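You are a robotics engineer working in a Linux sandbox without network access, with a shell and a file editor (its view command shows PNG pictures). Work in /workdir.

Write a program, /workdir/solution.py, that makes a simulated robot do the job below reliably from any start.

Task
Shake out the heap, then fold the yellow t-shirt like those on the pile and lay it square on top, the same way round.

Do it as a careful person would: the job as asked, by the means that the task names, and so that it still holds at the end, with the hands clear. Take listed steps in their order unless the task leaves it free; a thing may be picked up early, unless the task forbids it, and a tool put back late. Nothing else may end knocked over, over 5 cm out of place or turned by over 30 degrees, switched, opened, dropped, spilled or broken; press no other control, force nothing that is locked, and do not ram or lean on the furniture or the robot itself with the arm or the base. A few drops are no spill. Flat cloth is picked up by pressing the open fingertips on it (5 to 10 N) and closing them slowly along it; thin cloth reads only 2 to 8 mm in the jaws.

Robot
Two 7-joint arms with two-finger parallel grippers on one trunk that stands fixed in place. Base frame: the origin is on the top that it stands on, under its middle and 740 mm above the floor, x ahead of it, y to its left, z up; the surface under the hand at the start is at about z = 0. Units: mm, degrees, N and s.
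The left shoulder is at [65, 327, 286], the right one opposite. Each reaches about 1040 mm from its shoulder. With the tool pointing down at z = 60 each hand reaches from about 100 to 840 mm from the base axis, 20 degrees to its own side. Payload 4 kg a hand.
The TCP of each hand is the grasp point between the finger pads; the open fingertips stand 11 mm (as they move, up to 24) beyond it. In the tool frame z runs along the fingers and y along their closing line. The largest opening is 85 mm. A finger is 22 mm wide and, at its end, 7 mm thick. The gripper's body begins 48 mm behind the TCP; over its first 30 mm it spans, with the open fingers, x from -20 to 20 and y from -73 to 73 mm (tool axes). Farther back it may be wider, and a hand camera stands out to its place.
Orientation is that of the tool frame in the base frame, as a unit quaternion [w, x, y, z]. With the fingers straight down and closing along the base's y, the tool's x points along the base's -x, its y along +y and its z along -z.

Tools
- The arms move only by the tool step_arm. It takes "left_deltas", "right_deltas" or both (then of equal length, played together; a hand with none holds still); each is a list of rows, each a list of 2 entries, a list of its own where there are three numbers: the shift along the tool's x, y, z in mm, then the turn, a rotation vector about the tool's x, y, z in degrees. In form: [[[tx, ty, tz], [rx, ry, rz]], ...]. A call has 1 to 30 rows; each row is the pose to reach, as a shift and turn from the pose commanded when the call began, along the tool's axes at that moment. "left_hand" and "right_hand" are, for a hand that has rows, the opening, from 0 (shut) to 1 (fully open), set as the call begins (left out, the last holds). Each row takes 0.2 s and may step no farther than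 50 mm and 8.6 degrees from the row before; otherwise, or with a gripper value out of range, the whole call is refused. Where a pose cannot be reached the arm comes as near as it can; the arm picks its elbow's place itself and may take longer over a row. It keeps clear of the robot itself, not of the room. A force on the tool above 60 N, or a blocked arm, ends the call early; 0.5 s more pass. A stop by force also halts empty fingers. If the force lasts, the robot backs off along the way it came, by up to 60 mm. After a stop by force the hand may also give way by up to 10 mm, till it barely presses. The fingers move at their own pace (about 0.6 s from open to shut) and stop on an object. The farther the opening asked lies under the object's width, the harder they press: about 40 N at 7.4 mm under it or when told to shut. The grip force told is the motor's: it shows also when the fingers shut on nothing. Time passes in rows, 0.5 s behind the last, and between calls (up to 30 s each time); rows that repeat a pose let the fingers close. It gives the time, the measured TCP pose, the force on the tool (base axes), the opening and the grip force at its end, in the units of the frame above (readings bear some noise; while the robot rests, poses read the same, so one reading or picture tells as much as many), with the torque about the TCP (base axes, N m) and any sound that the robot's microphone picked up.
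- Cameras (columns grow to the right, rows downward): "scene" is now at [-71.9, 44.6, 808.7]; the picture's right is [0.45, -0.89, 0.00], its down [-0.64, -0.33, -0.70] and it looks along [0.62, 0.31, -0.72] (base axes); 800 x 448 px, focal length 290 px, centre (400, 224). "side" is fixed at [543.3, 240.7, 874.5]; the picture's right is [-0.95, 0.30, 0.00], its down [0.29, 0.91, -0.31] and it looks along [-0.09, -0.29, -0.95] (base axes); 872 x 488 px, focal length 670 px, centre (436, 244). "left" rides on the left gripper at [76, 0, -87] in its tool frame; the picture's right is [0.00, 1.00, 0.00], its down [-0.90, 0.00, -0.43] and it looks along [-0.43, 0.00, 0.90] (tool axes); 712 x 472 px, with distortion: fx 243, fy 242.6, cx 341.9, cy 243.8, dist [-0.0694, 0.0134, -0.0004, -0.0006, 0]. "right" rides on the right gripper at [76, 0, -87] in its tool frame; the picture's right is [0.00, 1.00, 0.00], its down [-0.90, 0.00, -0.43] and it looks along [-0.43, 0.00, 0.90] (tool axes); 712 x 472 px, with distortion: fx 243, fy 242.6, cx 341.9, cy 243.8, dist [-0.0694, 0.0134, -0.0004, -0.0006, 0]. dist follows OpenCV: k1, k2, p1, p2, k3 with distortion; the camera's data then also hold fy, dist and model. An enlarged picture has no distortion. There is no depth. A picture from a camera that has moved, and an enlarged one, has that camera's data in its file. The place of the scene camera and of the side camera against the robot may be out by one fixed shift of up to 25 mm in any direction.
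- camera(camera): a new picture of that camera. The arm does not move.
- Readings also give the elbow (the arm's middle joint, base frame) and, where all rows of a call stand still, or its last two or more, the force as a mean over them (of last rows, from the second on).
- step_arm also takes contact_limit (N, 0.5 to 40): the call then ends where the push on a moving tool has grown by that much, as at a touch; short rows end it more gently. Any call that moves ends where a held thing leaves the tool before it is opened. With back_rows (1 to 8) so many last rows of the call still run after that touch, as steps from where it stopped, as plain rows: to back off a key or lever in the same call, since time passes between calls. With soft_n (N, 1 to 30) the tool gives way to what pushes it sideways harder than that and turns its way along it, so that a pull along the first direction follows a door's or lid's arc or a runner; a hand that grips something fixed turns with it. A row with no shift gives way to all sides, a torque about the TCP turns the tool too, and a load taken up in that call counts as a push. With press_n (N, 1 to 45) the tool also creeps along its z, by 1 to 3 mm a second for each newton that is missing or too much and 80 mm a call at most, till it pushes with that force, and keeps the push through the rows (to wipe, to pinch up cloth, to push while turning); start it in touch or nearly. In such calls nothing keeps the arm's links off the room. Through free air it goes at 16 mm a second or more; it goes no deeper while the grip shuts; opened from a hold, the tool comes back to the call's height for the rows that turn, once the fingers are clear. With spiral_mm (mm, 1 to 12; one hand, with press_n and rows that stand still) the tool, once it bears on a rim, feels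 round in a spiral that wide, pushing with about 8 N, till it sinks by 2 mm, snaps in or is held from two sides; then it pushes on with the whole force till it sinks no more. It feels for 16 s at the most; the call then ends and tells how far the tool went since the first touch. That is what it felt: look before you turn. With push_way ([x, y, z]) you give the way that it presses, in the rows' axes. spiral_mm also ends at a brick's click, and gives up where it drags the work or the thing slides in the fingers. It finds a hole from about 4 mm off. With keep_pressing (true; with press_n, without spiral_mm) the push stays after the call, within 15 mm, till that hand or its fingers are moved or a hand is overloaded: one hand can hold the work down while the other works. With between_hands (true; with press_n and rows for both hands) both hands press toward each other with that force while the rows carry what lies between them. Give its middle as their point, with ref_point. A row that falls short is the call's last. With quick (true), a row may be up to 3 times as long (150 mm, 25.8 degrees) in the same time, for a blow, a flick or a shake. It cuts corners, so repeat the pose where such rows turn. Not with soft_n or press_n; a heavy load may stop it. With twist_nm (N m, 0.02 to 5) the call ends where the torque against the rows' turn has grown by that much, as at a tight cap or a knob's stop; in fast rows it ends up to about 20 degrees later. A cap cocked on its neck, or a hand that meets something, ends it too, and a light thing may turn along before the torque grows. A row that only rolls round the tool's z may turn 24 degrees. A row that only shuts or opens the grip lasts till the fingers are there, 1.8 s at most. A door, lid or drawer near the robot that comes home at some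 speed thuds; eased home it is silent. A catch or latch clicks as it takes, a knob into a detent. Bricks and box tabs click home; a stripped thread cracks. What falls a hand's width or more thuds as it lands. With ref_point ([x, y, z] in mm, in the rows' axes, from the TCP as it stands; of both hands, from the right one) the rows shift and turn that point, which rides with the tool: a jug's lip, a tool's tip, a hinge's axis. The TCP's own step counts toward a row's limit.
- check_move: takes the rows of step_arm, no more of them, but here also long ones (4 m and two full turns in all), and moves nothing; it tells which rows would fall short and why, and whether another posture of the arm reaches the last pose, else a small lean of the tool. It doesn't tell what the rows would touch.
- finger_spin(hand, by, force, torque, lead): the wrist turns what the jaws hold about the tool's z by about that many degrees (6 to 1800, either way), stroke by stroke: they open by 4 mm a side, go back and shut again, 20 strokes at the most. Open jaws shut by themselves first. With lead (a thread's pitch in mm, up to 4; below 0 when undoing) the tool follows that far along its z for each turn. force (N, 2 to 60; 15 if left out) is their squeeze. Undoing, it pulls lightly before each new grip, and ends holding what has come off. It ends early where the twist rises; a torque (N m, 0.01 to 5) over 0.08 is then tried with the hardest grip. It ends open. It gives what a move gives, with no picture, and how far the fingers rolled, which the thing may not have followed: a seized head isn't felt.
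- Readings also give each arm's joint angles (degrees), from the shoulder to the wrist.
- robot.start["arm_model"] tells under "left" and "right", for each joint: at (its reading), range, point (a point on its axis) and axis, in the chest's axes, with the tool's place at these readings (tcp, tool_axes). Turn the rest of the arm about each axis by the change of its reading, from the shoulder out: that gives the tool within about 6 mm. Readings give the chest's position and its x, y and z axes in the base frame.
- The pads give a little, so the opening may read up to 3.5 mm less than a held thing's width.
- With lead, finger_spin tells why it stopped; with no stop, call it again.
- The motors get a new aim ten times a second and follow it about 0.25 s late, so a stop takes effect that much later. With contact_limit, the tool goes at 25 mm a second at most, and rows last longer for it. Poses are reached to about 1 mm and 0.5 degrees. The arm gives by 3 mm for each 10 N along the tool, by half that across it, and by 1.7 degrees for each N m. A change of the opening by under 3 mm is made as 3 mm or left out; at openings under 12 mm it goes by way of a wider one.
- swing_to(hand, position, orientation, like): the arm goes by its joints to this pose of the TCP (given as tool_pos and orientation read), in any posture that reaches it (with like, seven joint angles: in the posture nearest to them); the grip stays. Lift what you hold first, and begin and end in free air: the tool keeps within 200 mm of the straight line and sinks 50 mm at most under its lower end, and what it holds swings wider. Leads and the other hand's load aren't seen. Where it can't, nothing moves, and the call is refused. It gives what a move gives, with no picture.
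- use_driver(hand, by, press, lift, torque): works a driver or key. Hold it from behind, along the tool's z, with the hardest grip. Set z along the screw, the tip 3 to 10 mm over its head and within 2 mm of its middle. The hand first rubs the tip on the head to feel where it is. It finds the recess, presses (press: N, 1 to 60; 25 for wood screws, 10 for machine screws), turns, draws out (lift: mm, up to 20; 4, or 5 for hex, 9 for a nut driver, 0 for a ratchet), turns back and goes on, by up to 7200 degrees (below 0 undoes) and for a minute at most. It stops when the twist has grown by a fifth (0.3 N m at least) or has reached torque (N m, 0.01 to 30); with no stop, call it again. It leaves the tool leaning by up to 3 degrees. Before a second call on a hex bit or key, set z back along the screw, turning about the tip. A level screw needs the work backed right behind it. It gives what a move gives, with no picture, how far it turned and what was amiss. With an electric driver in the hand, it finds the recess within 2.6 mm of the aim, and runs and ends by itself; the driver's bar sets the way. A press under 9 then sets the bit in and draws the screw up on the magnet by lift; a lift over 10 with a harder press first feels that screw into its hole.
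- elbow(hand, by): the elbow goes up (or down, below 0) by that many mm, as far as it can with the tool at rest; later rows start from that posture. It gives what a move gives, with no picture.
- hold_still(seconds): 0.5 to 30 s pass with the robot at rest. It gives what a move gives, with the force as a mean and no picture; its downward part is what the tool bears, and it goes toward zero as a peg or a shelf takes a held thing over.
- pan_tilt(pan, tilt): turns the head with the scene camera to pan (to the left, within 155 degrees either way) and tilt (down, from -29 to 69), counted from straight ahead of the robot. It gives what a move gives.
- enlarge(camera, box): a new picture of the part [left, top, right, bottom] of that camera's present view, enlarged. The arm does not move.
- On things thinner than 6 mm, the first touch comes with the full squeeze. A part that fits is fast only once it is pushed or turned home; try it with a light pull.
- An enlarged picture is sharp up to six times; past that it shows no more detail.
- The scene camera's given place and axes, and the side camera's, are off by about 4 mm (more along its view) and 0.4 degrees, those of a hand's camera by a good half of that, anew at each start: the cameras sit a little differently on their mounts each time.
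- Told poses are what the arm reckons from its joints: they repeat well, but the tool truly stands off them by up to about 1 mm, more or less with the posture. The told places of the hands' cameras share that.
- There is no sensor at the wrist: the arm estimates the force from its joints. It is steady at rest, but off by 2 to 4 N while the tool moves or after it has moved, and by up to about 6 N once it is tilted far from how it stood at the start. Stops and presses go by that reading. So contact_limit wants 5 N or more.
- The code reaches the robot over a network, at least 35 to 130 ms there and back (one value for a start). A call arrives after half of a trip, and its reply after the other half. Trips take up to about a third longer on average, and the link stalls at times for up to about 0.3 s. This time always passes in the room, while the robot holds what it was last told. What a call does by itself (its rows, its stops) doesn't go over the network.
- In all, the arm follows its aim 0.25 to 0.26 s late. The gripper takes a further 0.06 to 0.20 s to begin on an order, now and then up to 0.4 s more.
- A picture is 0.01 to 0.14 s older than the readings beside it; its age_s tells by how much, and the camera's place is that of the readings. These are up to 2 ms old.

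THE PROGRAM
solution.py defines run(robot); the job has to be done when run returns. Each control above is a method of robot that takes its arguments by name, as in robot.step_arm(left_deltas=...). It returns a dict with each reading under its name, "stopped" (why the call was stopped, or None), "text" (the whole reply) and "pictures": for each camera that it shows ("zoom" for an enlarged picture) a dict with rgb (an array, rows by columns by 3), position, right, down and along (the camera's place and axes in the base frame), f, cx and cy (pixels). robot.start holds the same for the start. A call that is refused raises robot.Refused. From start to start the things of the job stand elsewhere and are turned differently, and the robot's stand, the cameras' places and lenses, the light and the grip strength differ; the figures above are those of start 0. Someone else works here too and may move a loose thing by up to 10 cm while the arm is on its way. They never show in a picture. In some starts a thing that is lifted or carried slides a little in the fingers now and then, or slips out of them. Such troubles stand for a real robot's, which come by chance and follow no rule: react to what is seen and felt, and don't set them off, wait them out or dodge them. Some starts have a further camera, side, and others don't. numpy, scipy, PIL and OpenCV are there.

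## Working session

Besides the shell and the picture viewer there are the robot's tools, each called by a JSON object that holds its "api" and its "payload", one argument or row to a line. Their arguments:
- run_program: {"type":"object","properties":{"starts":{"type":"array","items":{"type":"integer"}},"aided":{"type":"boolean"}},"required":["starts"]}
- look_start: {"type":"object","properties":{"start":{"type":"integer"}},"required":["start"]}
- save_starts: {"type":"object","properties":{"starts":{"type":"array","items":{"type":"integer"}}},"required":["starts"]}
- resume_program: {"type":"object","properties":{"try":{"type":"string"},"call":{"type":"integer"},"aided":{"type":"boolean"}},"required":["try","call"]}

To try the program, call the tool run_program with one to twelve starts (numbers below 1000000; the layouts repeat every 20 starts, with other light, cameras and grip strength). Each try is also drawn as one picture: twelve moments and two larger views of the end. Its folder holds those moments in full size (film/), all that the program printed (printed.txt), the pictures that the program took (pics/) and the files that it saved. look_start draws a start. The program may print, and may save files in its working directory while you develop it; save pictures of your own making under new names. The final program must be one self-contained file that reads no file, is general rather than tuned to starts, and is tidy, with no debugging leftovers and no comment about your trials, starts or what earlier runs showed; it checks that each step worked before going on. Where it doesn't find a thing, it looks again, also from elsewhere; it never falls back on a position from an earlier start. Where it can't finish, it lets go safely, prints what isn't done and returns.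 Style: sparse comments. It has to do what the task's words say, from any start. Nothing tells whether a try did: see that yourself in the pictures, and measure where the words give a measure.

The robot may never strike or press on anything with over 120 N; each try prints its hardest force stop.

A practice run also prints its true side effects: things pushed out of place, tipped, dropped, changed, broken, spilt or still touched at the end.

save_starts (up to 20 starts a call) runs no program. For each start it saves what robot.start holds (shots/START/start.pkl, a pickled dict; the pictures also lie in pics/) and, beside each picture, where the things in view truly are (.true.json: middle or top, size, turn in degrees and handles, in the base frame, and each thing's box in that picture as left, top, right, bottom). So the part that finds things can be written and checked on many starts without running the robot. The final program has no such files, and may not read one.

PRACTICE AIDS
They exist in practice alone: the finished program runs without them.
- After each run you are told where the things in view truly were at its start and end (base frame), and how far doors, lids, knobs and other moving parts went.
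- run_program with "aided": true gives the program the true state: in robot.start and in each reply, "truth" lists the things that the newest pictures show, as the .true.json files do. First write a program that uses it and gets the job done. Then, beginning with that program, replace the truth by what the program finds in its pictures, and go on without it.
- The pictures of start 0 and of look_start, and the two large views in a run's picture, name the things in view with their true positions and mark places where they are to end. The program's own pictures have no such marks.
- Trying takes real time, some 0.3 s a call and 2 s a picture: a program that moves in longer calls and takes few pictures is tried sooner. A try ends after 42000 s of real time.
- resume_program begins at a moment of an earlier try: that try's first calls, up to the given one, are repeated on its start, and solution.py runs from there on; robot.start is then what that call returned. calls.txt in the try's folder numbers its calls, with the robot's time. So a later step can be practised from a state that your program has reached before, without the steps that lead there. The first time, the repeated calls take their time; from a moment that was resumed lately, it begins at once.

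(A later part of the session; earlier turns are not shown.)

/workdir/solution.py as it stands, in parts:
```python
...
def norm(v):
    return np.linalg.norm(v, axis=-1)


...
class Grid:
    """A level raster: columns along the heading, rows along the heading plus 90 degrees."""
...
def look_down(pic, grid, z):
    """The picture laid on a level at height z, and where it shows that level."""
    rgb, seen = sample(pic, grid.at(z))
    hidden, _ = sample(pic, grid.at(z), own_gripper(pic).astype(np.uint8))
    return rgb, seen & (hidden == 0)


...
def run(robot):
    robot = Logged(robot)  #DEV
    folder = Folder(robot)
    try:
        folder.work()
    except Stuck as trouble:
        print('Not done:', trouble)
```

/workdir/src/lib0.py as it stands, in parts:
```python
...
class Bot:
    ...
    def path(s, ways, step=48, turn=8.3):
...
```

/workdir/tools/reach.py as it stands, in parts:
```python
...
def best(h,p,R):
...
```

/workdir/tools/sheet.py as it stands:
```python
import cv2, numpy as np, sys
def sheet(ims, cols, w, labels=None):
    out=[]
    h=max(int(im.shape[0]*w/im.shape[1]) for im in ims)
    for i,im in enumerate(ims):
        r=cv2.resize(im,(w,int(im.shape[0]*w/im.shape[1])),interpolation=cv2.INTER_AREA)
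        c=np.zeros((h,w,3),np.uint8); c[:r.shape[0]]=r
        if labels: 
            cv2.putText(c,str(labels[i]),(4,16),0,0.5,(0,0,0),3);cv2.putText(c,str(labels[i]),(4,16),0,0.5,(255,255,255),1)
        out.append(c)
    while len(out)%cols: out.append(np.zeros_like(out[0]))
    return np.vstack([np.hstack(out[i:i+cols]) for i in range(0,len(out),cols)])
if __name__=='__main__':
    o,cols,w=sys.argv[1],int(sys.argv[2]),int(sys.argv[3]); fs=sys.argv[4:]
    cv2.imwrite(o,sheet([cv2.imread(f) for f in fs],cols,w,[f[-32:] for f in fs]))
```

```bash
cd /workdir && cut -c1-330 runs/007_start0/log.txt; ls runs/007_start0/pics | grep png | tr '\n' ' '
```

```text
  #1 t=7.4 work/survey swing_to L[330. 330. 444.] F[-1. -1.  0.] w85.2 q[ 3. -6.  2. 87.  0. 99. -0.]  
  #2 t=15.2 work/survey swing_to R[ 330. -330.  444.] F[-0.  1.  0.] w85.2 q[-2. -6. -1. 87. -0. 99.  0.]  
  #3 t=16.6 work/survey pan_tilt  
  #4 camera scene truth [[676, 146, 2], [643, 75, 1], [535, 133, 1], [717, 88, 3]] [525, 44, 2] 0.18 128.0
  #5 t=18.3 work/survey 1 L[297. 304. 474.] F[-0.  0.  1.] w85.2 q[  5. -10.  -0.  85.  -0. 104.   1.] R[ 297. -303.  474.] F[-1.  2. -0.] w85.2 q[  1. -10.  -4.  85.  -1. 103.   1.]  
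  #6 camera left truth [[676, 146, 2], [643, 75, 1], [535, 133, 1], [717, 88, 3]] [525, 44, 2] 0.18 128.0
  #7 camera right truth [[676, 146, 2], [643, 75, 1], [535, 133, 1], [717, 88, 3]] [525, 44, 2] 0.18 128.0
  #8 t=20.6 work/survey 3 L[558. 218. 476.] F[-0. -1. -0.] w85.2 q[ 11.  25.  -4.  44.   2. 103.  -1.] R[ 557. -218.  476.] F[ 1.  2. -0.] w85.2 q[  9.  24.  -8.  45.   4. 103.  -2.]  
  #9 camera left truth [[676, 146, 2], [643, 75, 1], [535, 133, 1], [717, 88, 3]] [525, 44, 2] 0.18 128.0
  #10 camera right truth [[676, 146, 2], [643, 75, 1], [535, 133, 1], [717, 88, 3]] [525, 44, 2] 0.18 128.0
pile [332. 365.] 148 [196. 221.] 36.0 collar hand left [(np.float64(15.7), array([ 360., -200.]), 42), (np.float64(3.4), array([ 280., -150.]), 51)]
  #11 t=25.5 work/take_heap 4 L[323. 480. 402.] F[-2. -1. -0.] w85.2 q[-15.  -2.  14.  91.   0.  91.  -0.] R[572.  48. 355.] F[-1.  2.  2.] w85.2 q[ 33.  46. -12.  29.   9. 100.  -2.]  
  #12 camera right truth [[676, 146, 2], [643, 75, 1], [535, 133, 1], [717, 88, 3]] [525, 44, 2] 0.18 128.0
  #13 t=26.6 work/take_heap 2 R[623.  84. 197.] F[-0.  1.  2.] w85.2 q[ 34.  60. -10.  28.   9.  88.  -2.]  
  #14 t=28.6 work/take_heap 3 R[622.  86.  81.] F[-0.  0.  1.] w60.5 q[ 34.  68. -10.  32.   9.  81.  -3.]  
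  #15 t=30.2 work/take_heap 1 R[624.  84.  87.] F[-1.  1.  1.] w12.8 q[ 34.  68. -10.  31.   9.  81.  -3.]  
  #16 t=32.0 work/take_heap 1 R[623.  84. 125.] F[-0.  1. -0.] w4.8 q[ 34.  66. -10.  29.   9.  85.  -2.]  
  #17 t=34.5 work/take_tail 6 L[318. 481. 404.] F[-0.  0. -2.] w85.2 q[-16.  -2.  14.  91.   0.  91.   0.] R[500.  39. 424.] F[ 0.  0. -2.] w4.8 q[ 36.  38. -11.  32.   8. 106.  -1.]  
  #18 camera scene truth [[473, 74, 175], [536, 78, 274], [427, 18, 182], [523, 114, 107]] [501, -38, 164] 0.12 431.0
  #19 t=38.1 work/take_tail 10 R[ 268. -168.  133.] F[-0.  2.  1.] w4.8 q[ 24.  12. -16. 133.   6.  35.  -2.]  
  #20 camera scene truth [[324, -42, 2], [343, -118, 38], [297, -106, 1], [446, 35, 12]] [388, -152, 3] 0.24 142.0
  #21 t=39.9 work/take_tail 5 L[397.  37. 281.] F[-1.  1. -1.] w85.2 q[ 24.  18. -23.  92.   8.  66.  -8.]  
  #22 camera scene truth [[324, -42, 2], [343, -118, 38], [297, -106, 1], [446, 35, 12]] [388, -152, 3] 0.24 142.0
  #23 camera left truth [[324, -42, 2], [343, -118, 38], [297, -106, 1], [446, 35, 12]] [388, -152, 3] 0.24 142.0
   sight 1 [426. -27.]
  #24 t=42.0 take_tail/pinch 6 L[435.  16. 181.] F[-3.  0.  1.] w50.5 q[ 55.  32.  24.  90. -15.  61. -69.]  
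  #25 t=43.6 take_tail/pinch 5 L[434.  17.  30.] F[-1.  1. -1.] w50.5 q[ 52.  45.  19.  99. -21.  40. -64.]  
  #26 t=44.6 take_tail/pinch 2 L[435.  17.  24.] F[-1.  1.  0.] w50.5 q[ 52.  46.  19.  98. -21.  40. -64.]  
  #27 t=46.1 take_tail/pinch 3 L[436.  16.  26.] F[-2. -0.  8.] w4.5 q[ 51.  46.  18.  98. -21.  39. -64.]  
  #28 t=46.9 take_tail/pinch 1 L[432.  19.  28.] F[-0.  0. -2.] w4.0 q[ 52.  45.  19.  99. -21.  40. -64.]  
  #29 camera scene truth [[323, -42, 2], [341, -113, 36], [297, -106, 1], [449, 31, 24]] [389, -151, 3] 0.23 142.0
  #30 t=48.2 work/release 1 R[ 268. -169.  132.] F[-0.  2.  1.] w36.0 q[ 23.  12. -16. 133.   6.  35.  -2.]  
  #31 t=49.4 work/release 3 R[ 269. -169.  225.] F[-0.  1. -1.] w36.0 q[ 21.   0. -17. 123.   0.  57.   4.]  
  #32 t=53.9 take_ends/take_tail 18 L[ 286. -158.  641.] F[-0.  0. -0.] w4.0 q[ 61.  20. -11.  27.   6. 100.  68.] R[ 320. -479.  404.] F[-1.  1. -0.] w85.2 q[-11.  -2.  18.  91.   1.  92.  -1.]  
  #33 camera scene truth [[299, -226, 270], [322, -214, 103], [252, -155, 131], [270, -176, 641]] [252, -221, 382] 0.11 644.0
  #34 t=58.4 take_ends/take_tail 15 L[625. 161. 191.] F[-1. -0. -1.] w4.0 q[ 12.  44.  -8.  63.   6.  73. 115.]  
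  #35 camera scene truth [[520, -14, 16], [413, -76, 2], [366, -106, 10], [609, 145, 185]] [574, 40, 2] 0.26 192.0
  #36 t=60.8 take_ends/take_tail 5 R[ 288. -163.  283.] F[0. 1. 0.] w85.2 q[ 17.  -6. -17. 116.  -2.  63.   4.]  
  #37 camera scene truth [[520, -14, 16], [413, -76, 2], [366, -106, 10], [609, 145, 185]] [574, 40, 2] 0.26 192.0
  #38 camera right truth [[520, -14, 16], [413, -76, 2], [366, -106, 10], [609, 145, 185]] [574, 40, 2] 0.26 192.0
   sight 2 [361. -99.]
  #39 t=62.3 take_tail/pinch 2 R[368. -89. 180.] F[-1.  0.  0.] w50.0 q[ 23.  21. -19. 107.   9.  53.  -2.]  
  #40 t=64.5 take_tail/pinch 4 R[369. -87.  30.] F[-1.  0.  0.] w50.0 q[ 30.  38. -12. 116.  17.  27.  -9.]  
  #41 t=65.5 take_tail/pinch 2 R[369. -89.  25.] F[-0.  1.  1.] w50.0 q[ 29.  39. -12. 116.  17.  27.  -9.]  
  #42 t=67.3 take_tail/pinch 3 R[369. -87.  26.] F[-2.  2.  7.] w4.0 q[ 29.  38. -12. 117.  17.  26.  -9.]  
  #43 t=68.1 take_tail/pinch 1 R[368. -91.  30.] F[-0.  0. -1.] w3.5 q[ 29.  38. -12. 116.  17.  28.  -9.]  
  #44 camera scene truth [[520, -14, 16], [410, -72, 2], [360, -101, 11], [609, 145, 184]] [574, 39, 2] 0.25 192.0
  #45 t=71.8 spread/hang 8 L[330. 148. 418.] F[-1.  0. -0.] w4.0 q[30.  2. -4. 84.  0. 94. 23.] R[ 534. -167.  419.] F[-2.  1.  1.] w3.5 q[  2.  32. -39.  49.  20. 105.  92.]  
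  #46 camera scene truth [[337, 145, 35], [523, -126, 41], [541, -176, 399], [343, 128, 412]] [491, 43, 269] 0.23 422.0
  #47 t=75.7 spread/hang 5 L[293. 204. 419.] F[ 1. -3. -2.] w4.0 q[26. -7. -1. 92. -1. 94. 29.] R[ 568. -221.  419.] F[-3.  5. -0.] w3.5 q[ -2.  35. -38.  43.  22. 108. 100.] STOP stopped in row 4 (left hand): the force on the tool changed by as much as was asked; the commanded pose now lies on the row's line, as far along as th
  #48 camera scene truth [[344, 146, 64], [507, -127, 66], [576, -231, 399], [306, 184, 413]] [460, 26, 363] 0.15 420.0
  #49 t=78.9 spread/hang 10 L[300. 192. 419.] F[-1. -2.  1.] w4.0 q[26. -5. -3. 90.  0. 95. 27.] R[ 560. -209.  419.] F[-0.  2. -2.] w3.5 q[ -1.  33. -37.  45.  21. 106.  98.]  
  #50 camera scene truth [[342, 152, 53], [492, -139, 54], [569, -220, 398], [313, 172, 412]] [446, 19, 308] 0.14 419.0
  #51 t=80.8 spread/hang 3 L[291. 207. 418.] F[ 2. -3. -2.] w4.0 q[25. -7. -2. 93. -0. 94. 29.] R[ 569. -224.  418.] F[-3.  5.  0.] w3.5 q[ -2.  35. -37.  43.  21. 107. 101.] STOP stopped in row 2 (left hand): the force on the tool changed by as much as was asked; the commanded pose now lies on the row's line, as far along as th
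span 498
  #52 t=82.2 spread/lay 4 L[494. 330. 388.] F[-1. -4. -1.] w4.0 q[ 8. 17. 12. 72. -4. 92. 60.] R[756. -92. 387.] F[-3.  6.  0.] w3.5 q[ 12.  48. -32.  27.  28.  83.  98.]  
  #53 t=85.5 spread/lay 13 L[159. 107.  34.] F[ 0. -1.  4.] w4.0 q[ 64.  30.  -2. 138.   5.  17. -15.] R[ 427. -309.   32.] F[-2.  4. -0.] w3.5 q[-18.  39. -29. 121.  38.  29.  84.]  
  #54 camera scene truth [[453, 240, 3], [633, -37, 10], [436, -318, 13], [172, 87, 25]] [347, -41, 8] 0.72 33.0
  #55 t=86.9 spread/release 1 L[154. 108.  33.] F[ 0. -1.  1.] w36.0 q[ 65.  30.  -3. 139.   5.  17. -15.] R[ 427. -309.   34.] F[-1.  1.  0.] w36.5 q[-17.  39. -29. 120.  38.  30.  84.]  
  #56 t=88.1 spread/release 3 L[133.  94. 127.] F[-2.  0. -1.] w36.0 q[ 70.  10.  -2. 136.   0.  33. -16.] R[ 404. -322.  127.] F[-0.  1. -0.] w36.5 q[-30.  26. -42. 120.  26.  43.  95.]  
  #57 t=91.3 look/view 7 L[306. 139. 425.] F[-2.  1. -0.] w85.2 q[54. -5. 14. 90.  2. 89. -2.] R[ 441. -148.  425.] F[-0.  2. -0.] w85.2 q[29. 10.  4. 74. -1. 90.  1.]  
  #58 camera left truth [[457, 249, 2], [616, -44, 10], [380, -291, 12], [119, 116, 42]] [336, -17, 6] 0.73 42.0
  #59 camera right truth [[457, 249, 2], [616, -44, 10], [380, -291, 12], [119, 116, 42]] [336, -17, 6] 0.73 42.0
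   sight 3 [430.  -9.]
shirt fit 0.9 (array([234., 333.]), array([-234.,  333.])) [-18.  36.   0.]
   flat 1.0 0.8 0.71
hems [array([622., -49.]), array([459., 243.])] [101.7, 0.1]
  #60 t=94.5 spread_by_hem/pinch 6 L[448. 220. 264.] F[-2.  1. -0.] w37.5 q[36. 16. 26. 97. -7. 69. 53.] R[595. -44. 264.] F[-0.  2.  1.] w38.5 q[ 43.  47.  42.  50. -29.  92. -74.]  
  #61 t=96.3 spread_by_hem/pinch 6 L[448. 217.  28.] F[ 0. -1.  0.] w37.5 q[ 28.  39.  18. 115. -22.  30.  65.] R[596. -46.  27.] F[-1.  1.  1.] w38.5 q[ 45.  60.  36.  70. -36.  61. -66.]  
  #62 t=97.3 spread_by_hem/pinch 2 L[449. 217.  25.] F[-1. -1.  2.] w37.5 q[ 27.  39.  16. 116. -23.  28.  67.] R[594. -44.  25.] F[-1.  0.  4.] w38.5 q[ 45.  60.  37.  70. -36.  60. -67.]  
  #63 t=99.0 spread_by_hem/pinch 3 L[450. 218.  26.] F[-0. -1.  8.] w8.0 q[ 28.  39.  17. 115. -22.  29.  65.] R[597. -45.  27.] F[-1. -0.  7.] w3.5 q[ 45.  60.  36.  70. -36.  61. -66.]  
  #64 t=101.0 spread_by_hem/pinch 1 L[446. 218.  31.] F[-2. -1. -4.] w3.5 q[ 28.  38.  17. 115. -22.  31.  66.] R[593. -45.  29.] F[-1.  0.  0.] w3.5 q[ 45.  60.  36.  70. -36.  62. -66.]  
  #65 camera scene truth [[444, 245, 4], [605, -47, 1], [395, -293, 12], [129, 126, 42]] [349, -14, 6] 0.7 42.0
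  #66 camera left truth [[444, 245, 4], [605, -47, 1], [395, -293, 12], [129, 126, 42]] [349, -14, 6] 0.7 42.0
  #67 camera right truth [[444, 245, 4], [605, -47, 1], [395, -293, 12], [129, 126, 42]] [349, -14, 6] 0.7 42.0
  #68 t=104.3 spread/hang 8 L[381. 125. 521.] F[-4.  0. -1.] w3.5 q[ 51.   7.  23.  60.  -4. 106.  25.] R[ 543. -107.  521.] F[-1.  1. -0.] w3.5 q[ 41.  27.  42.  36. -24. 107. -68.]  
  #69 camera scene truth [[378, 149, 490], [567, -106, 497], [621, -123, 142], [419, 151, 135]] [492, 18, 64] 0.13 511.0
  #70 t=106.6 spread/hang 7 L[366. 144. 522.] F[ 1. -4. -1.] w3.5 q[ 51.   4.  23.  64.  -2. 106.  24.] R[ 559. -127.  521.] F[-3.  5. -0.] w3.5 q[ 37.  28.  41.  34. -25. 108. -66.] STOP stopped in row 2 (left hand): the force on the tool changed by as much as was asked; the commanded pose now lies on the row's line, as far alo
  #71 camera scene truth [[365, 168, 491], [584, -127, 496], [598, -124, 140], [386, 164, 137]] [455, -1, 73] 0.1 515.0
  #72 t=110.6 spread/hang 10 L[375. 134. 522.] F[-2.  1. -0.] w3.5 q[ 49.   5.  21.  62.  -2. 106.  24.] R[ 551. -116.  522.] F[-1.  2. -1.] w3.5 q[ 39.  27.  41.  35. -23. 107. -68.]  
  #73 camera scene truth [[373, 158, 491], [577, -118, 496], [599, -112, 137], [366, 171, 135]] [489, 21, 66] 0.12 513.0
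  #74 t=112.3 spread/hang 7 L[366. 144. 522.] F[-0. -2. -0.] w3.5 q[ 50.   3.  21.  64.  -2. 105.  24.] R[ 559. -125.  521.] F[-1.  5. -2.] w3.5 q[ 36.  28.  40.  34. -24. 108. -66.] STOP stopped in row 2 (left hand): the force on the tool changed by as much as was asked; the commanded pose now lies on the row's line, as far alo
  #75 camera scene truth [[365, 168, 491], [583, -125, 496], [586, -127, 139], [378, 158, 135]] [446, -5, 72] 0.11 515.0
span 315
  #76 t=114.0 spread/lay 5 L[602. 308. 492.] F[ 0. -2. -1.] w3.5 q[ 12.  30.  28.  34. -17. 108.  59.] R[780.  40. 486.] F[-2.  6.  1.] w3.2 q[ 36.  44.  36.  30. -32.  64. -72.]  
  #77 camera scene truth [[603, 334, 462], [813, 44, 475], [880, 69, 117], [651, 376, 114]] [772, 229, 48] 0.21 483.0
  #78 t=118.1 spread/lay 16 L[197.  10.  33.] F[1. 0. 2.] w3.5 q[ 76.  34.  12. 125. -17.  22.   4.] R[ 383. -248.   34.] F[-2.  3.  1.] w3.2 q[ 33.  34.  25. 129. -37.  23. -30.]  
  #79 camera scene truth [[193, 36, 7], [403, -253, 4], [662, -105, -71], [427, 270, 7]] [635, 118, 2] 0.85 27.0
  #80 t=120.2 spread/release 1 L[198.   7.  33.] F[-0.  0. -0.] w35.5 q[ 75.  34.  11. 124. -17.  23.   5.] R[ 384. -247.   32.] F[-2.  2. -0.] w36.5 q[ 34.  35.  26. 128. -36.  25. -31.]  
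  #81 t=121.5 spread/release 3 L[177.  -7. 128.] F[ 0. -0. -2.] w35.5 q[ 87.  22.  21. 119. -11.  41.  -5.] R[ 363. -263.  127.] F[0. 0. 0.] w36.5 q[ 44.  19.  41. 128. -20.  39. -43.]  
  #82 t=124.1 look/view 6 L[513. 114. 423.] F[-0.  0. -2.] w84.8 q[ 46.  24.  38.  58. -16.  96.  11.] R[ 313. -111.  424.] F[-1.  2.  0.] w84.8 q[65. -2. 24. 88.  1. 89. -1.]  
  #83 camera left truth [[193, 26, 16], [391, -257, 16], [663, -105, -72], [426, 270, 7]] [635, 118, 2] 0.88 25.0
  #84 camera right truth [[193, 26, 16], [391, -257, 16], [663, -105, -72], [426, 270, 7]] [635, 118, 2] 0.88 25.0
   sight 4 [467.   9.]
shirt fit 0.96 (array([153.,  42.]), array([-153.,   18.])) [-18.  -6.   4.]
   flat 1.0 0.99 0.91
   ink 0.106
sides True [[7.7, 4.4], [17.0, 1.3]]
  #85 t=127.1 take_edge/pinch 4 L[656. -56. 264.] F[-1.  0. -0.] w38.5 q[ 44.  56.  45.  31. -37.  89. -56.] R[ 379. -248.  265.] F[-1.  1.  0.] w38.5 q[ 54.   6.  45. 110.  -5.  66.  26.]  
  #86 t=129.7 take_edge/pinch 6 L[660. -60.  28.] F[-3. -1.  1.] w38.5 q[ 42.  76.  42.  29. -40.  81. -57.] R[ 377. -249.   28.] F[-0.  2.  2.] w38.5 q[ 32.  35.  24. 130. -37.  22.  57.]  
  #87 t=130.7 take_edge/pinch 2 L[660. -59.  25.] F[-3. -2.  4.] w38.5 q[ 42.  76.  42.  30. -40.  81. -57.] R[ 378. -249.   27.] F[-1.  0.  4.] w38.5 q[ 31.  35.  23. 129. -37.  22.  57.]  
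  #88 t=132.5 take_edge/pinch 3 L[651. -44.  26.] F[-1. -2.  6.] w3.2 q[ 44.  73.  42.  38. -40.  77. -53.] R[ 369. -233.   28.] F[0. 0. 9.] w3.5 q[ 34.  34.  23. 130. -37.  22.  54.]  
  #89 t=133.3 take_edge/pinch 1 L[648. -41.  28.] F[-1. -1. -0.] w3.2 q[ 44.  72.  42.  39. -40.  77. -53.] R[ 366. -233.   34.] F[0. 1. 0.] w3.5 q[ 35.  33.  24. 131. -36.  22.  54.]  
  #90 camera scene truth [[194, 24, 15], [363, -235, 28], [680, -92, -39], [426, 269, 7]] [637, 114, 2] 0.85 37.0
  #91 camera left truth [[194, 24, 15], [363, -235, 28], [679, -92, -39], [426, 269, 7]] [637, 114, 2] 0.85 37.0
  #92 camera right truth [[194, 24, 15], [363, -235, 28], [679, -92, -39], [426, 269, 7]] [637, 114, 2] 0.85 37.0
  #93 t=136.6 fold_first_side/hang 8 L[551.  91. 474.] F[-2.  1.  2.] w3.2 q[ 43.  34.  51.  36. -31. 110. -64.] R[ 354. -155.  474.] F[-0.  2. -0.] w3.5 q[ 60.   5.  35.  71.  -3. 105.  25.]  
  #94 camera scene truth [[330, -95, 136], [352, -159, 469], [581, 86, 362], [552, 80, 34]] [608, 144, 304] 0.15 478.0
  #95 t=139.0 fold_first_side/hang 7 L[568. 116. 473.] F[-4. -1.  0.] w3.2 q[ 40.  34.  50.  36. -31. 109. -61.] R[ 333. -180.  475.] F[ 1.  3. -1.] w3.5 q[ 62.  -0.  33.  76.   0. 104.  23.] STOP stopped in row 2 (left hand): the force on the tool changed by as much as was asked; the commanded pose now lies on the row's line, a
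  #96 camera scene truth [[299, -127, 137], [331, -183, 469], [578, 74, 370], [528, 85, 37]] [606, 159, 296] 0.13 478.0
  #97 t=142.5 fold_first_side/hang 10 L[559. 107. 476.] F[-2. -1.  0.] w3.2 q[ 41.  33.  49.  36. -30. 109. -63.] R[ 342. -169.  474.] F[-1.  1. -0.] w3.5 q[ 58.   2.  31.  74.  -1. 104.  24.]  
  #98 camera scene truth [[347, -128, 131], [340, -172, 468], [568, 87, 363], [522, 95, 34]] [617, 138, 296] 0.12 477.0
  #99 t=144.5 fold_first_side/hang 6 L[571. 117. 470.] F[-4. -4.  1.] w3.2 q[ 38.  34.  48.  36. -30. 108. -61.] R[ 329. -185.  474.] F[ 2.  4. -0.] w3.5 q[ 58.  -1.  30.  77.   0. 104.  23.] STOP stopped in row 2 (left hand): the force on the tool changed by as much as was asked; the commanded pose now lies on the row's line, a
  #100 camera scene truth [[286, -132, 139], [327, -188, 469], [578, 73, 370], [503, 96, 39]] [601, 157, 293] 0.16 478.0
span 375
  #101 t=146.3 fold_first_side/lay 4 L[765. -48. 439.] F[-0.  0. -1.] w3.2 q[ 38.  47.  43.  28. -39.  71. -69.] R[ 560. -324.  444.] F[-1.  2.  0.] w3.5 q[ 19.  29.  42.  47. -20. 108.  64.]  
  #102 t=149.8 fold_first_side/lay 14 L[421. 233.  33.] F[-1. -1.  0.] w3.2 q[ 40.  39.  36. 122. -44.  32. -22.] R[206. -32.  33.] F[-0.  0.  3.] w3.5 q[ 79.  34.  19. 128. -28.  22.  16.]  
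  #103 camera scene truth [[380, -210, 2], [204, -34, 28], [486, 172, 10], [725, -40, 3]] [576, 203, 2] 0.77 36.0
  #104 t=151.6 fold_first_side/turn_over 5 L[468. 192.  34.] F[-3. -1.  5.] w3.2 q[ 44.  44.  38. 110. -41.  41. -32.] R[253. -72.  34.] F[-1.  2.  4.] w3.5 q[ 64.  33.  16. 130. -27.  20.  27.]  
  #105 camera scene truth [[380, -209, 2], [252, -75, 28], [489, 164, 6], [725, -40, 3]] [577, 203, 2] 0.71 37.0
  #106 camera left truth [[380, -209, 2], [252, -75, 28], [489, 164, 6], [725, -40, 3]] [577, 203, 2] 0.71 37.0
  #107 camera right truth [[380, -209, 2], [252, -75, 28], [489, 164, 6], [725, -40, 3]] [577, 203, 2] 0.71 37.0
  #108 t=153.9 turn_over/release 1 L[466. 194.  34.] F[-1. -2.  2.] w36.0 q[ 44.  44.  38. 110. -41.  41. -32.] R[253. -72.  34.] F[-0.  1.  1.] w35.5 q[ 66.  33.  17. 130. -26.  20.  26.]  
  #109 t=155.1 turn_over/release 3 L[497. 167. 128.] F[-0. -0. -2.] w36.0 q[ 49.  38.  45.  99. -32.  56. -42.] R[283. -98. 127.] F[-1.  0.  0.] w35.5 q[ 69.  19.  29. 125. -14.  38.  22.]  
  #110 t=156.8 look/view 5 L[487. 129. 423.] F[-1. -1.  1.] w85.2 q[ 47.  19.  34.  65. -11.  93.   9.] R[ 332. -139.  424.] F[-1.  2. -1.] w85.2 q[70. -3. 33. 88.  1. 89. -1.]  
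  #111 camera left truth [[383, -210, 2], [274, -92, 19], [481, 171, 7], [719, -25, 4]] [567, 213, 2] 0.7 34.0
  #112 camera right truth [[383, -210, 2], [274, -92, 19], [481, 171, 7], [719, -25, 4]] [567, 213, 2] 0.7 34.0
   sight 5 [466.   0.]
after fold 1: fold [-100. -115.] bulge 9 seam [168. 186.] length 450
   ink 0.0
  #113 t=159.9 take_edge/pinch 5 L[668.  72. 265.] F[-2. -2. -2.] w38.0 q[ 33.  56.  43.  30. -36.  99. -66.] R[ 409. -193.  264.] F[-1.  0.  1.] w37.5 q[ 57.  14.  44. 102. -10.  68.  44.]  
  #114 t=162.4 take_edge/pinch 6 L[668.  71.  27.] F[-4. -0.  0.] w38.0 q[ 38.  68.  42.  53. -41.  71. -57.] R[ 408. -192.   28.] F[-1. -1.  2.] w37.5 q[ 41.  38.  27. 121. -36.  29.  67.]  
  #115 t=163.4 take_edge/pinch 2 L[668.  71.  25.] F[-4.  1.  3.] w38.0 q[ 38.  68.  42.  53. -41.  71. -57.] R[ 409. -193.   27.] F[-2.  0.  5.] w37.5 q[ 40.  38.  27. 121. -36.  29.  67.]  
  #116 t=165.4 take_edge/pinch 3 L[653.  82.  26.] F[-0.  0.  6.] w3.5 q[ 39.  65.  41.  60. -41.  67. -54.] R[ 394. -183.   28.] F[1. 1. 8.] w5.2 q[ 42.  37.  26. 123. -37.  27.  65.]  
  #117 t=166.3 take_edge/pinch 1 L[652.  83.  28.] F[-1.  0. -1.] w3.5 q[ 39.  65.  42.  59. -40.  68. -55.] R[ 392. -182.   34.] F[ 0.  2. -0.] w5.2 q[ 44.  37.  28. 123. -35.  29.  64.]  
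  #118 camera scene truth [[379, -201, 6], [274, -92, 19], [482, 171, 7], [709, 7, 5]] [569, 212, 2] 0.66 34.0
  #119 camera left truth [[379, -201, 6], [274, -92, 19], [482, 171, 7], [709, 7, 5]] [569, 212, 2] 0.66 34.0
  #120 camera right truth [[379, -201, 6], [274, -92, 19], [482, 171, 7], [709, 7, 5]] [569, 212, 2] 0.66 34.0
  #121 t=168.2 fold_second_side/turn_over 5 L[565. 149.  34.] F[-3. -0.  2.] w3.5 q[ 42.  54.  41.  88. -41.  55. -42.] R[ 385. -175.   34.] F[-0.  1.  0.] w5.2 q[ 45.  36.  28. 123. -35.  28.  63.]  
  #122 camera scene truth [[373, -195, 7], [274, -92, 19], [482, 172, 7], [624, 73, 6]] [566, 216, 3] 0.53 34.0
  #123 camera left truth [[373, -195, 7], [274, -92, 19], [482, 172, 7], [624, 73, 6]] [566, 216, 3] 0.53 34.0
  #124 camera right truth [[373, -195, 7], [274, -92, 19], [482, 172, 7], [624, 73, 6]] [566, 216, 3] 0.53 34.0
  #125 t=169.8 turn_over/release 1 L[565. 148.  34.] F[-3.  0.  0.] w36.5 q[ 43.  54.  41.  88. -41.  54. -42.] R[ 385. -176.   34.] F[-0.  1.  0.] w36.0 q[ 45.  36.  27. 124. -36.  28.  63.]  
  #126 t=171.0 turn_over/release 3 L[532. 172. 128.] F[-2. -1. -1.] w36.5 q[ 46.  42.  46.  92. -33.  60. -43.] R[ 352. -152.  127.] F[ 0.  0. -1.] w36.0 q[ 62.  23.  41. 122. -23.  42.  47.]  
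  #127 t=173.0 look/view 5 L[454. 182. 424.] F[ 0.  0. -0.] w85.2 q[49. 11. 37. 75. -7. 90.  7.] R[312. -93. 424.] F[-1.  1. -0.] w85.2 q[83. -1. 39. 86.  1. 89. -0.]  
  #128 camera left truth [[354, -190, 2], [262, -81, 20], [482, 172, 7], [616, 75, 8]] [568, 211, 2] 0.53 38.0
  #129 camera right truth [[354, -190, 2], [262, -81, 20], [482, 172, 7], [616, 75, 8]] [568, 211, 2] 0.53 38.0
   sight 6 [437.  56.]
   rectangle [-117. -107.] [117. 108.] [ 1. -1.] [225. 441.] [ 7. 20.  3.]
LOST the sides are not folded straight
000_left.png 000_right.png 000_scene.png 000_side.png 006_scene.png 008_left.png 009_right.png 011_left.png 012_right.png 015_right.png 022_scene.png 024_scene.png 026_scene.png 027_left.png 034_scene.png 039_scene.png 041_scene.png 043_scene.png 044_right.png 051_scene.png 053_scene.png 055_scene.png 057_scene.png 062_scene.png 067_left.png 068_right.png 075_scene.png 076_left.png 077_right.png 079_scene.png 081_scene.png 083_scene.png 085_scene.png 087_scene.png 089_scene.png 093_left.png 094_right.png 101_scene.png 102_left.png 103_right.png 105_scene.png 107_scene.png 109_scene.png 111_scene.png 114_scene.png 116_scene.png 117_left.png 118_right.png 122_left.png 123_right.png 130_scene.png 131_left.png 132_right.png 134_scene.png 135_left.png 136_right.png 140_left.png 141_right.png 
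```

View /workdir/runs/007_start0/film.png

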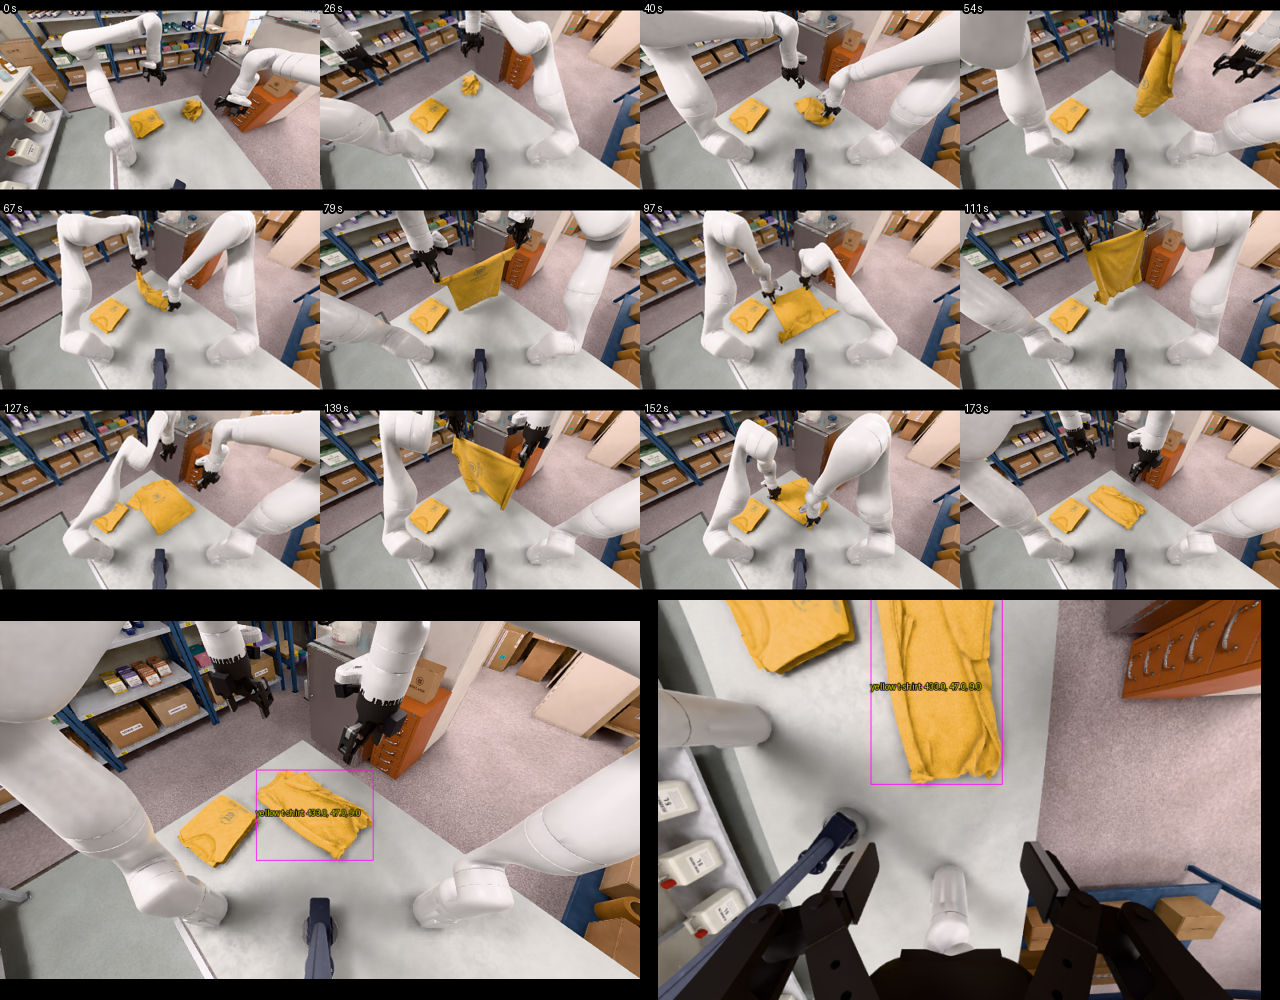

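```bash
cd /workdir && cat tools/geo.py | head -30; cat > tools/tops.py <<'E'
"tops.py out run n1,n2 n3,n4 ... : merged top views (x up, y left). options c=x,y h=half r=res z= cols="
import sys,glob,json,numpy as np,cv2; sys.path[:0]=['/workdir','/workdir/tools']
import solution as S
from sheet import sheet
def pic(run,n):
    f=glob.glob(f'/workdir/runs/{run}/pics/{int(n):03d}_*.png')[0]; p=json.load(open(f[:-4]+'.json'))
    p=p.get('camera_data',p)
    for k in('position','right','down','along'): p[k]=np.array(p[k],float)
    p['rgb']=np.ascontiguousarray(cv2.imread(f)[...,::-1]); p['name']=f.split('/')[-1]; return p
def top(pics,c,h,r,z):
    g=S.Grid(c,h,r); best=np.full(g.xy.shape[:2],np.inf); im=np.zeros(g.xy.shape[:2]+(3,),np.uint8)
    for p in pics:
        rgb,seen=S.look_down(p,g,z); a=S.norm(g.xy-p['position'][:2]); t=seen&(a<best); best[t]=a[t]; im[t]=rgb[t]
    im=np.ascontiguousarray(im[::-1,::-1].transpose(1,0,2)[...,::-1])
    for k in range(-1000,1200,100):
        for j in range(-1000,1200,100):
            cv2.circle(im,(int((c[1]+h-j)/r),int((c[0]+h-k)/r)),1,(255,0,0),-1)
    return im
def pairs(run):
    L=sorted(f.split('/')[-1] for f in glob.glob(f'/workdir/runs/{run}/pics/*.png')); out=[]
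    for a,b in zip(L,L[1:]):
        if 'left' in a and 'right' in b and int(b[:3])==int(a[:3])+1 and pic(run,a[:3])['position'][2]>300: out.append((a[:3],b[:3]))
    return out
if __name__=='__main__':
    o=dict(c='420,30',h=380,r=1.3,z=4,cols=3); ims=[]; lab=[]
    for a in sys.argv[2:]:
        if '=' in a: k,v=a.split('='); o[k]=v; continue
        if '_start' in a: run=a; continue
        for ns in (pairs(run)[2:] if a=='all' else [pairs(run)[int(a)]] if a[0]=='-' else [a.split(',')]):
            ims.append(top([pic(run,n) for n in ns],[float(v) for v in o['c'].split(',')],float(o['h']),float(o['r']),float(o['z']))); lab.append(run[4:]+' '+','.join(ns))
    cv2.imwrite(sys.argv[1],sheet(ims,int(o['cols']),ims[0].shape[1],lab))
E
python tools/tops.py v/a.png h=360 r=0.85 cols=2 007_start0 all
```

```text
import numpy as np, cv2, json
def loadpic(base):
    p=json.load(open(base+'.json')); p['rgb']=cv2.imread(base+'.png')[:,:,::-1].copy()
    for k in('position','right','down','along'): p[k]=np.array(p[k],float)
    return p
def project(p,P):
    d=np.asarray(P,float)-p['position']
    z=d@p['along']; zz=np.maximum(z,1e-3); x=d@p['right']/zz; y=d@p['down']/zz
    ok=z>10
    if p.get('dist') is not None:
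        k1,k2,p1,p2,k3=p['dist']; r=x*x+y*y; s=1+r*(k1+r*(k2+r*k3))
        ok&=r<4
        x,y=x*s+2*p1*x*y+p2*(r+2*x*x), y*s+p1*(r+2*y*y)+2*p2*x*y
    u=p['cx']+p['f']*x; v=p['cy']+p.get('fy',p['f'])*y
    return np.where(ok,u,-1e4),np.where(ok,v,-1e4)
def ortho(p,x0,x1,y0,y1,res,z=0):
    xs=np.arange(x1,x0,-res); ys=np.arange(y1,y0,-res)
    X,Y=np.meshgrid(xs,ys,indexing='ij')
    u,v=project(p,np.stack([X,Y,np.full_like(X,z,dtype=float)],-1))
    return cv2.remap(p['rgb'],(u-.5).astype(np.float32),(v-.5).astype(np.float32),cv2.INTER_LINEAR)
```

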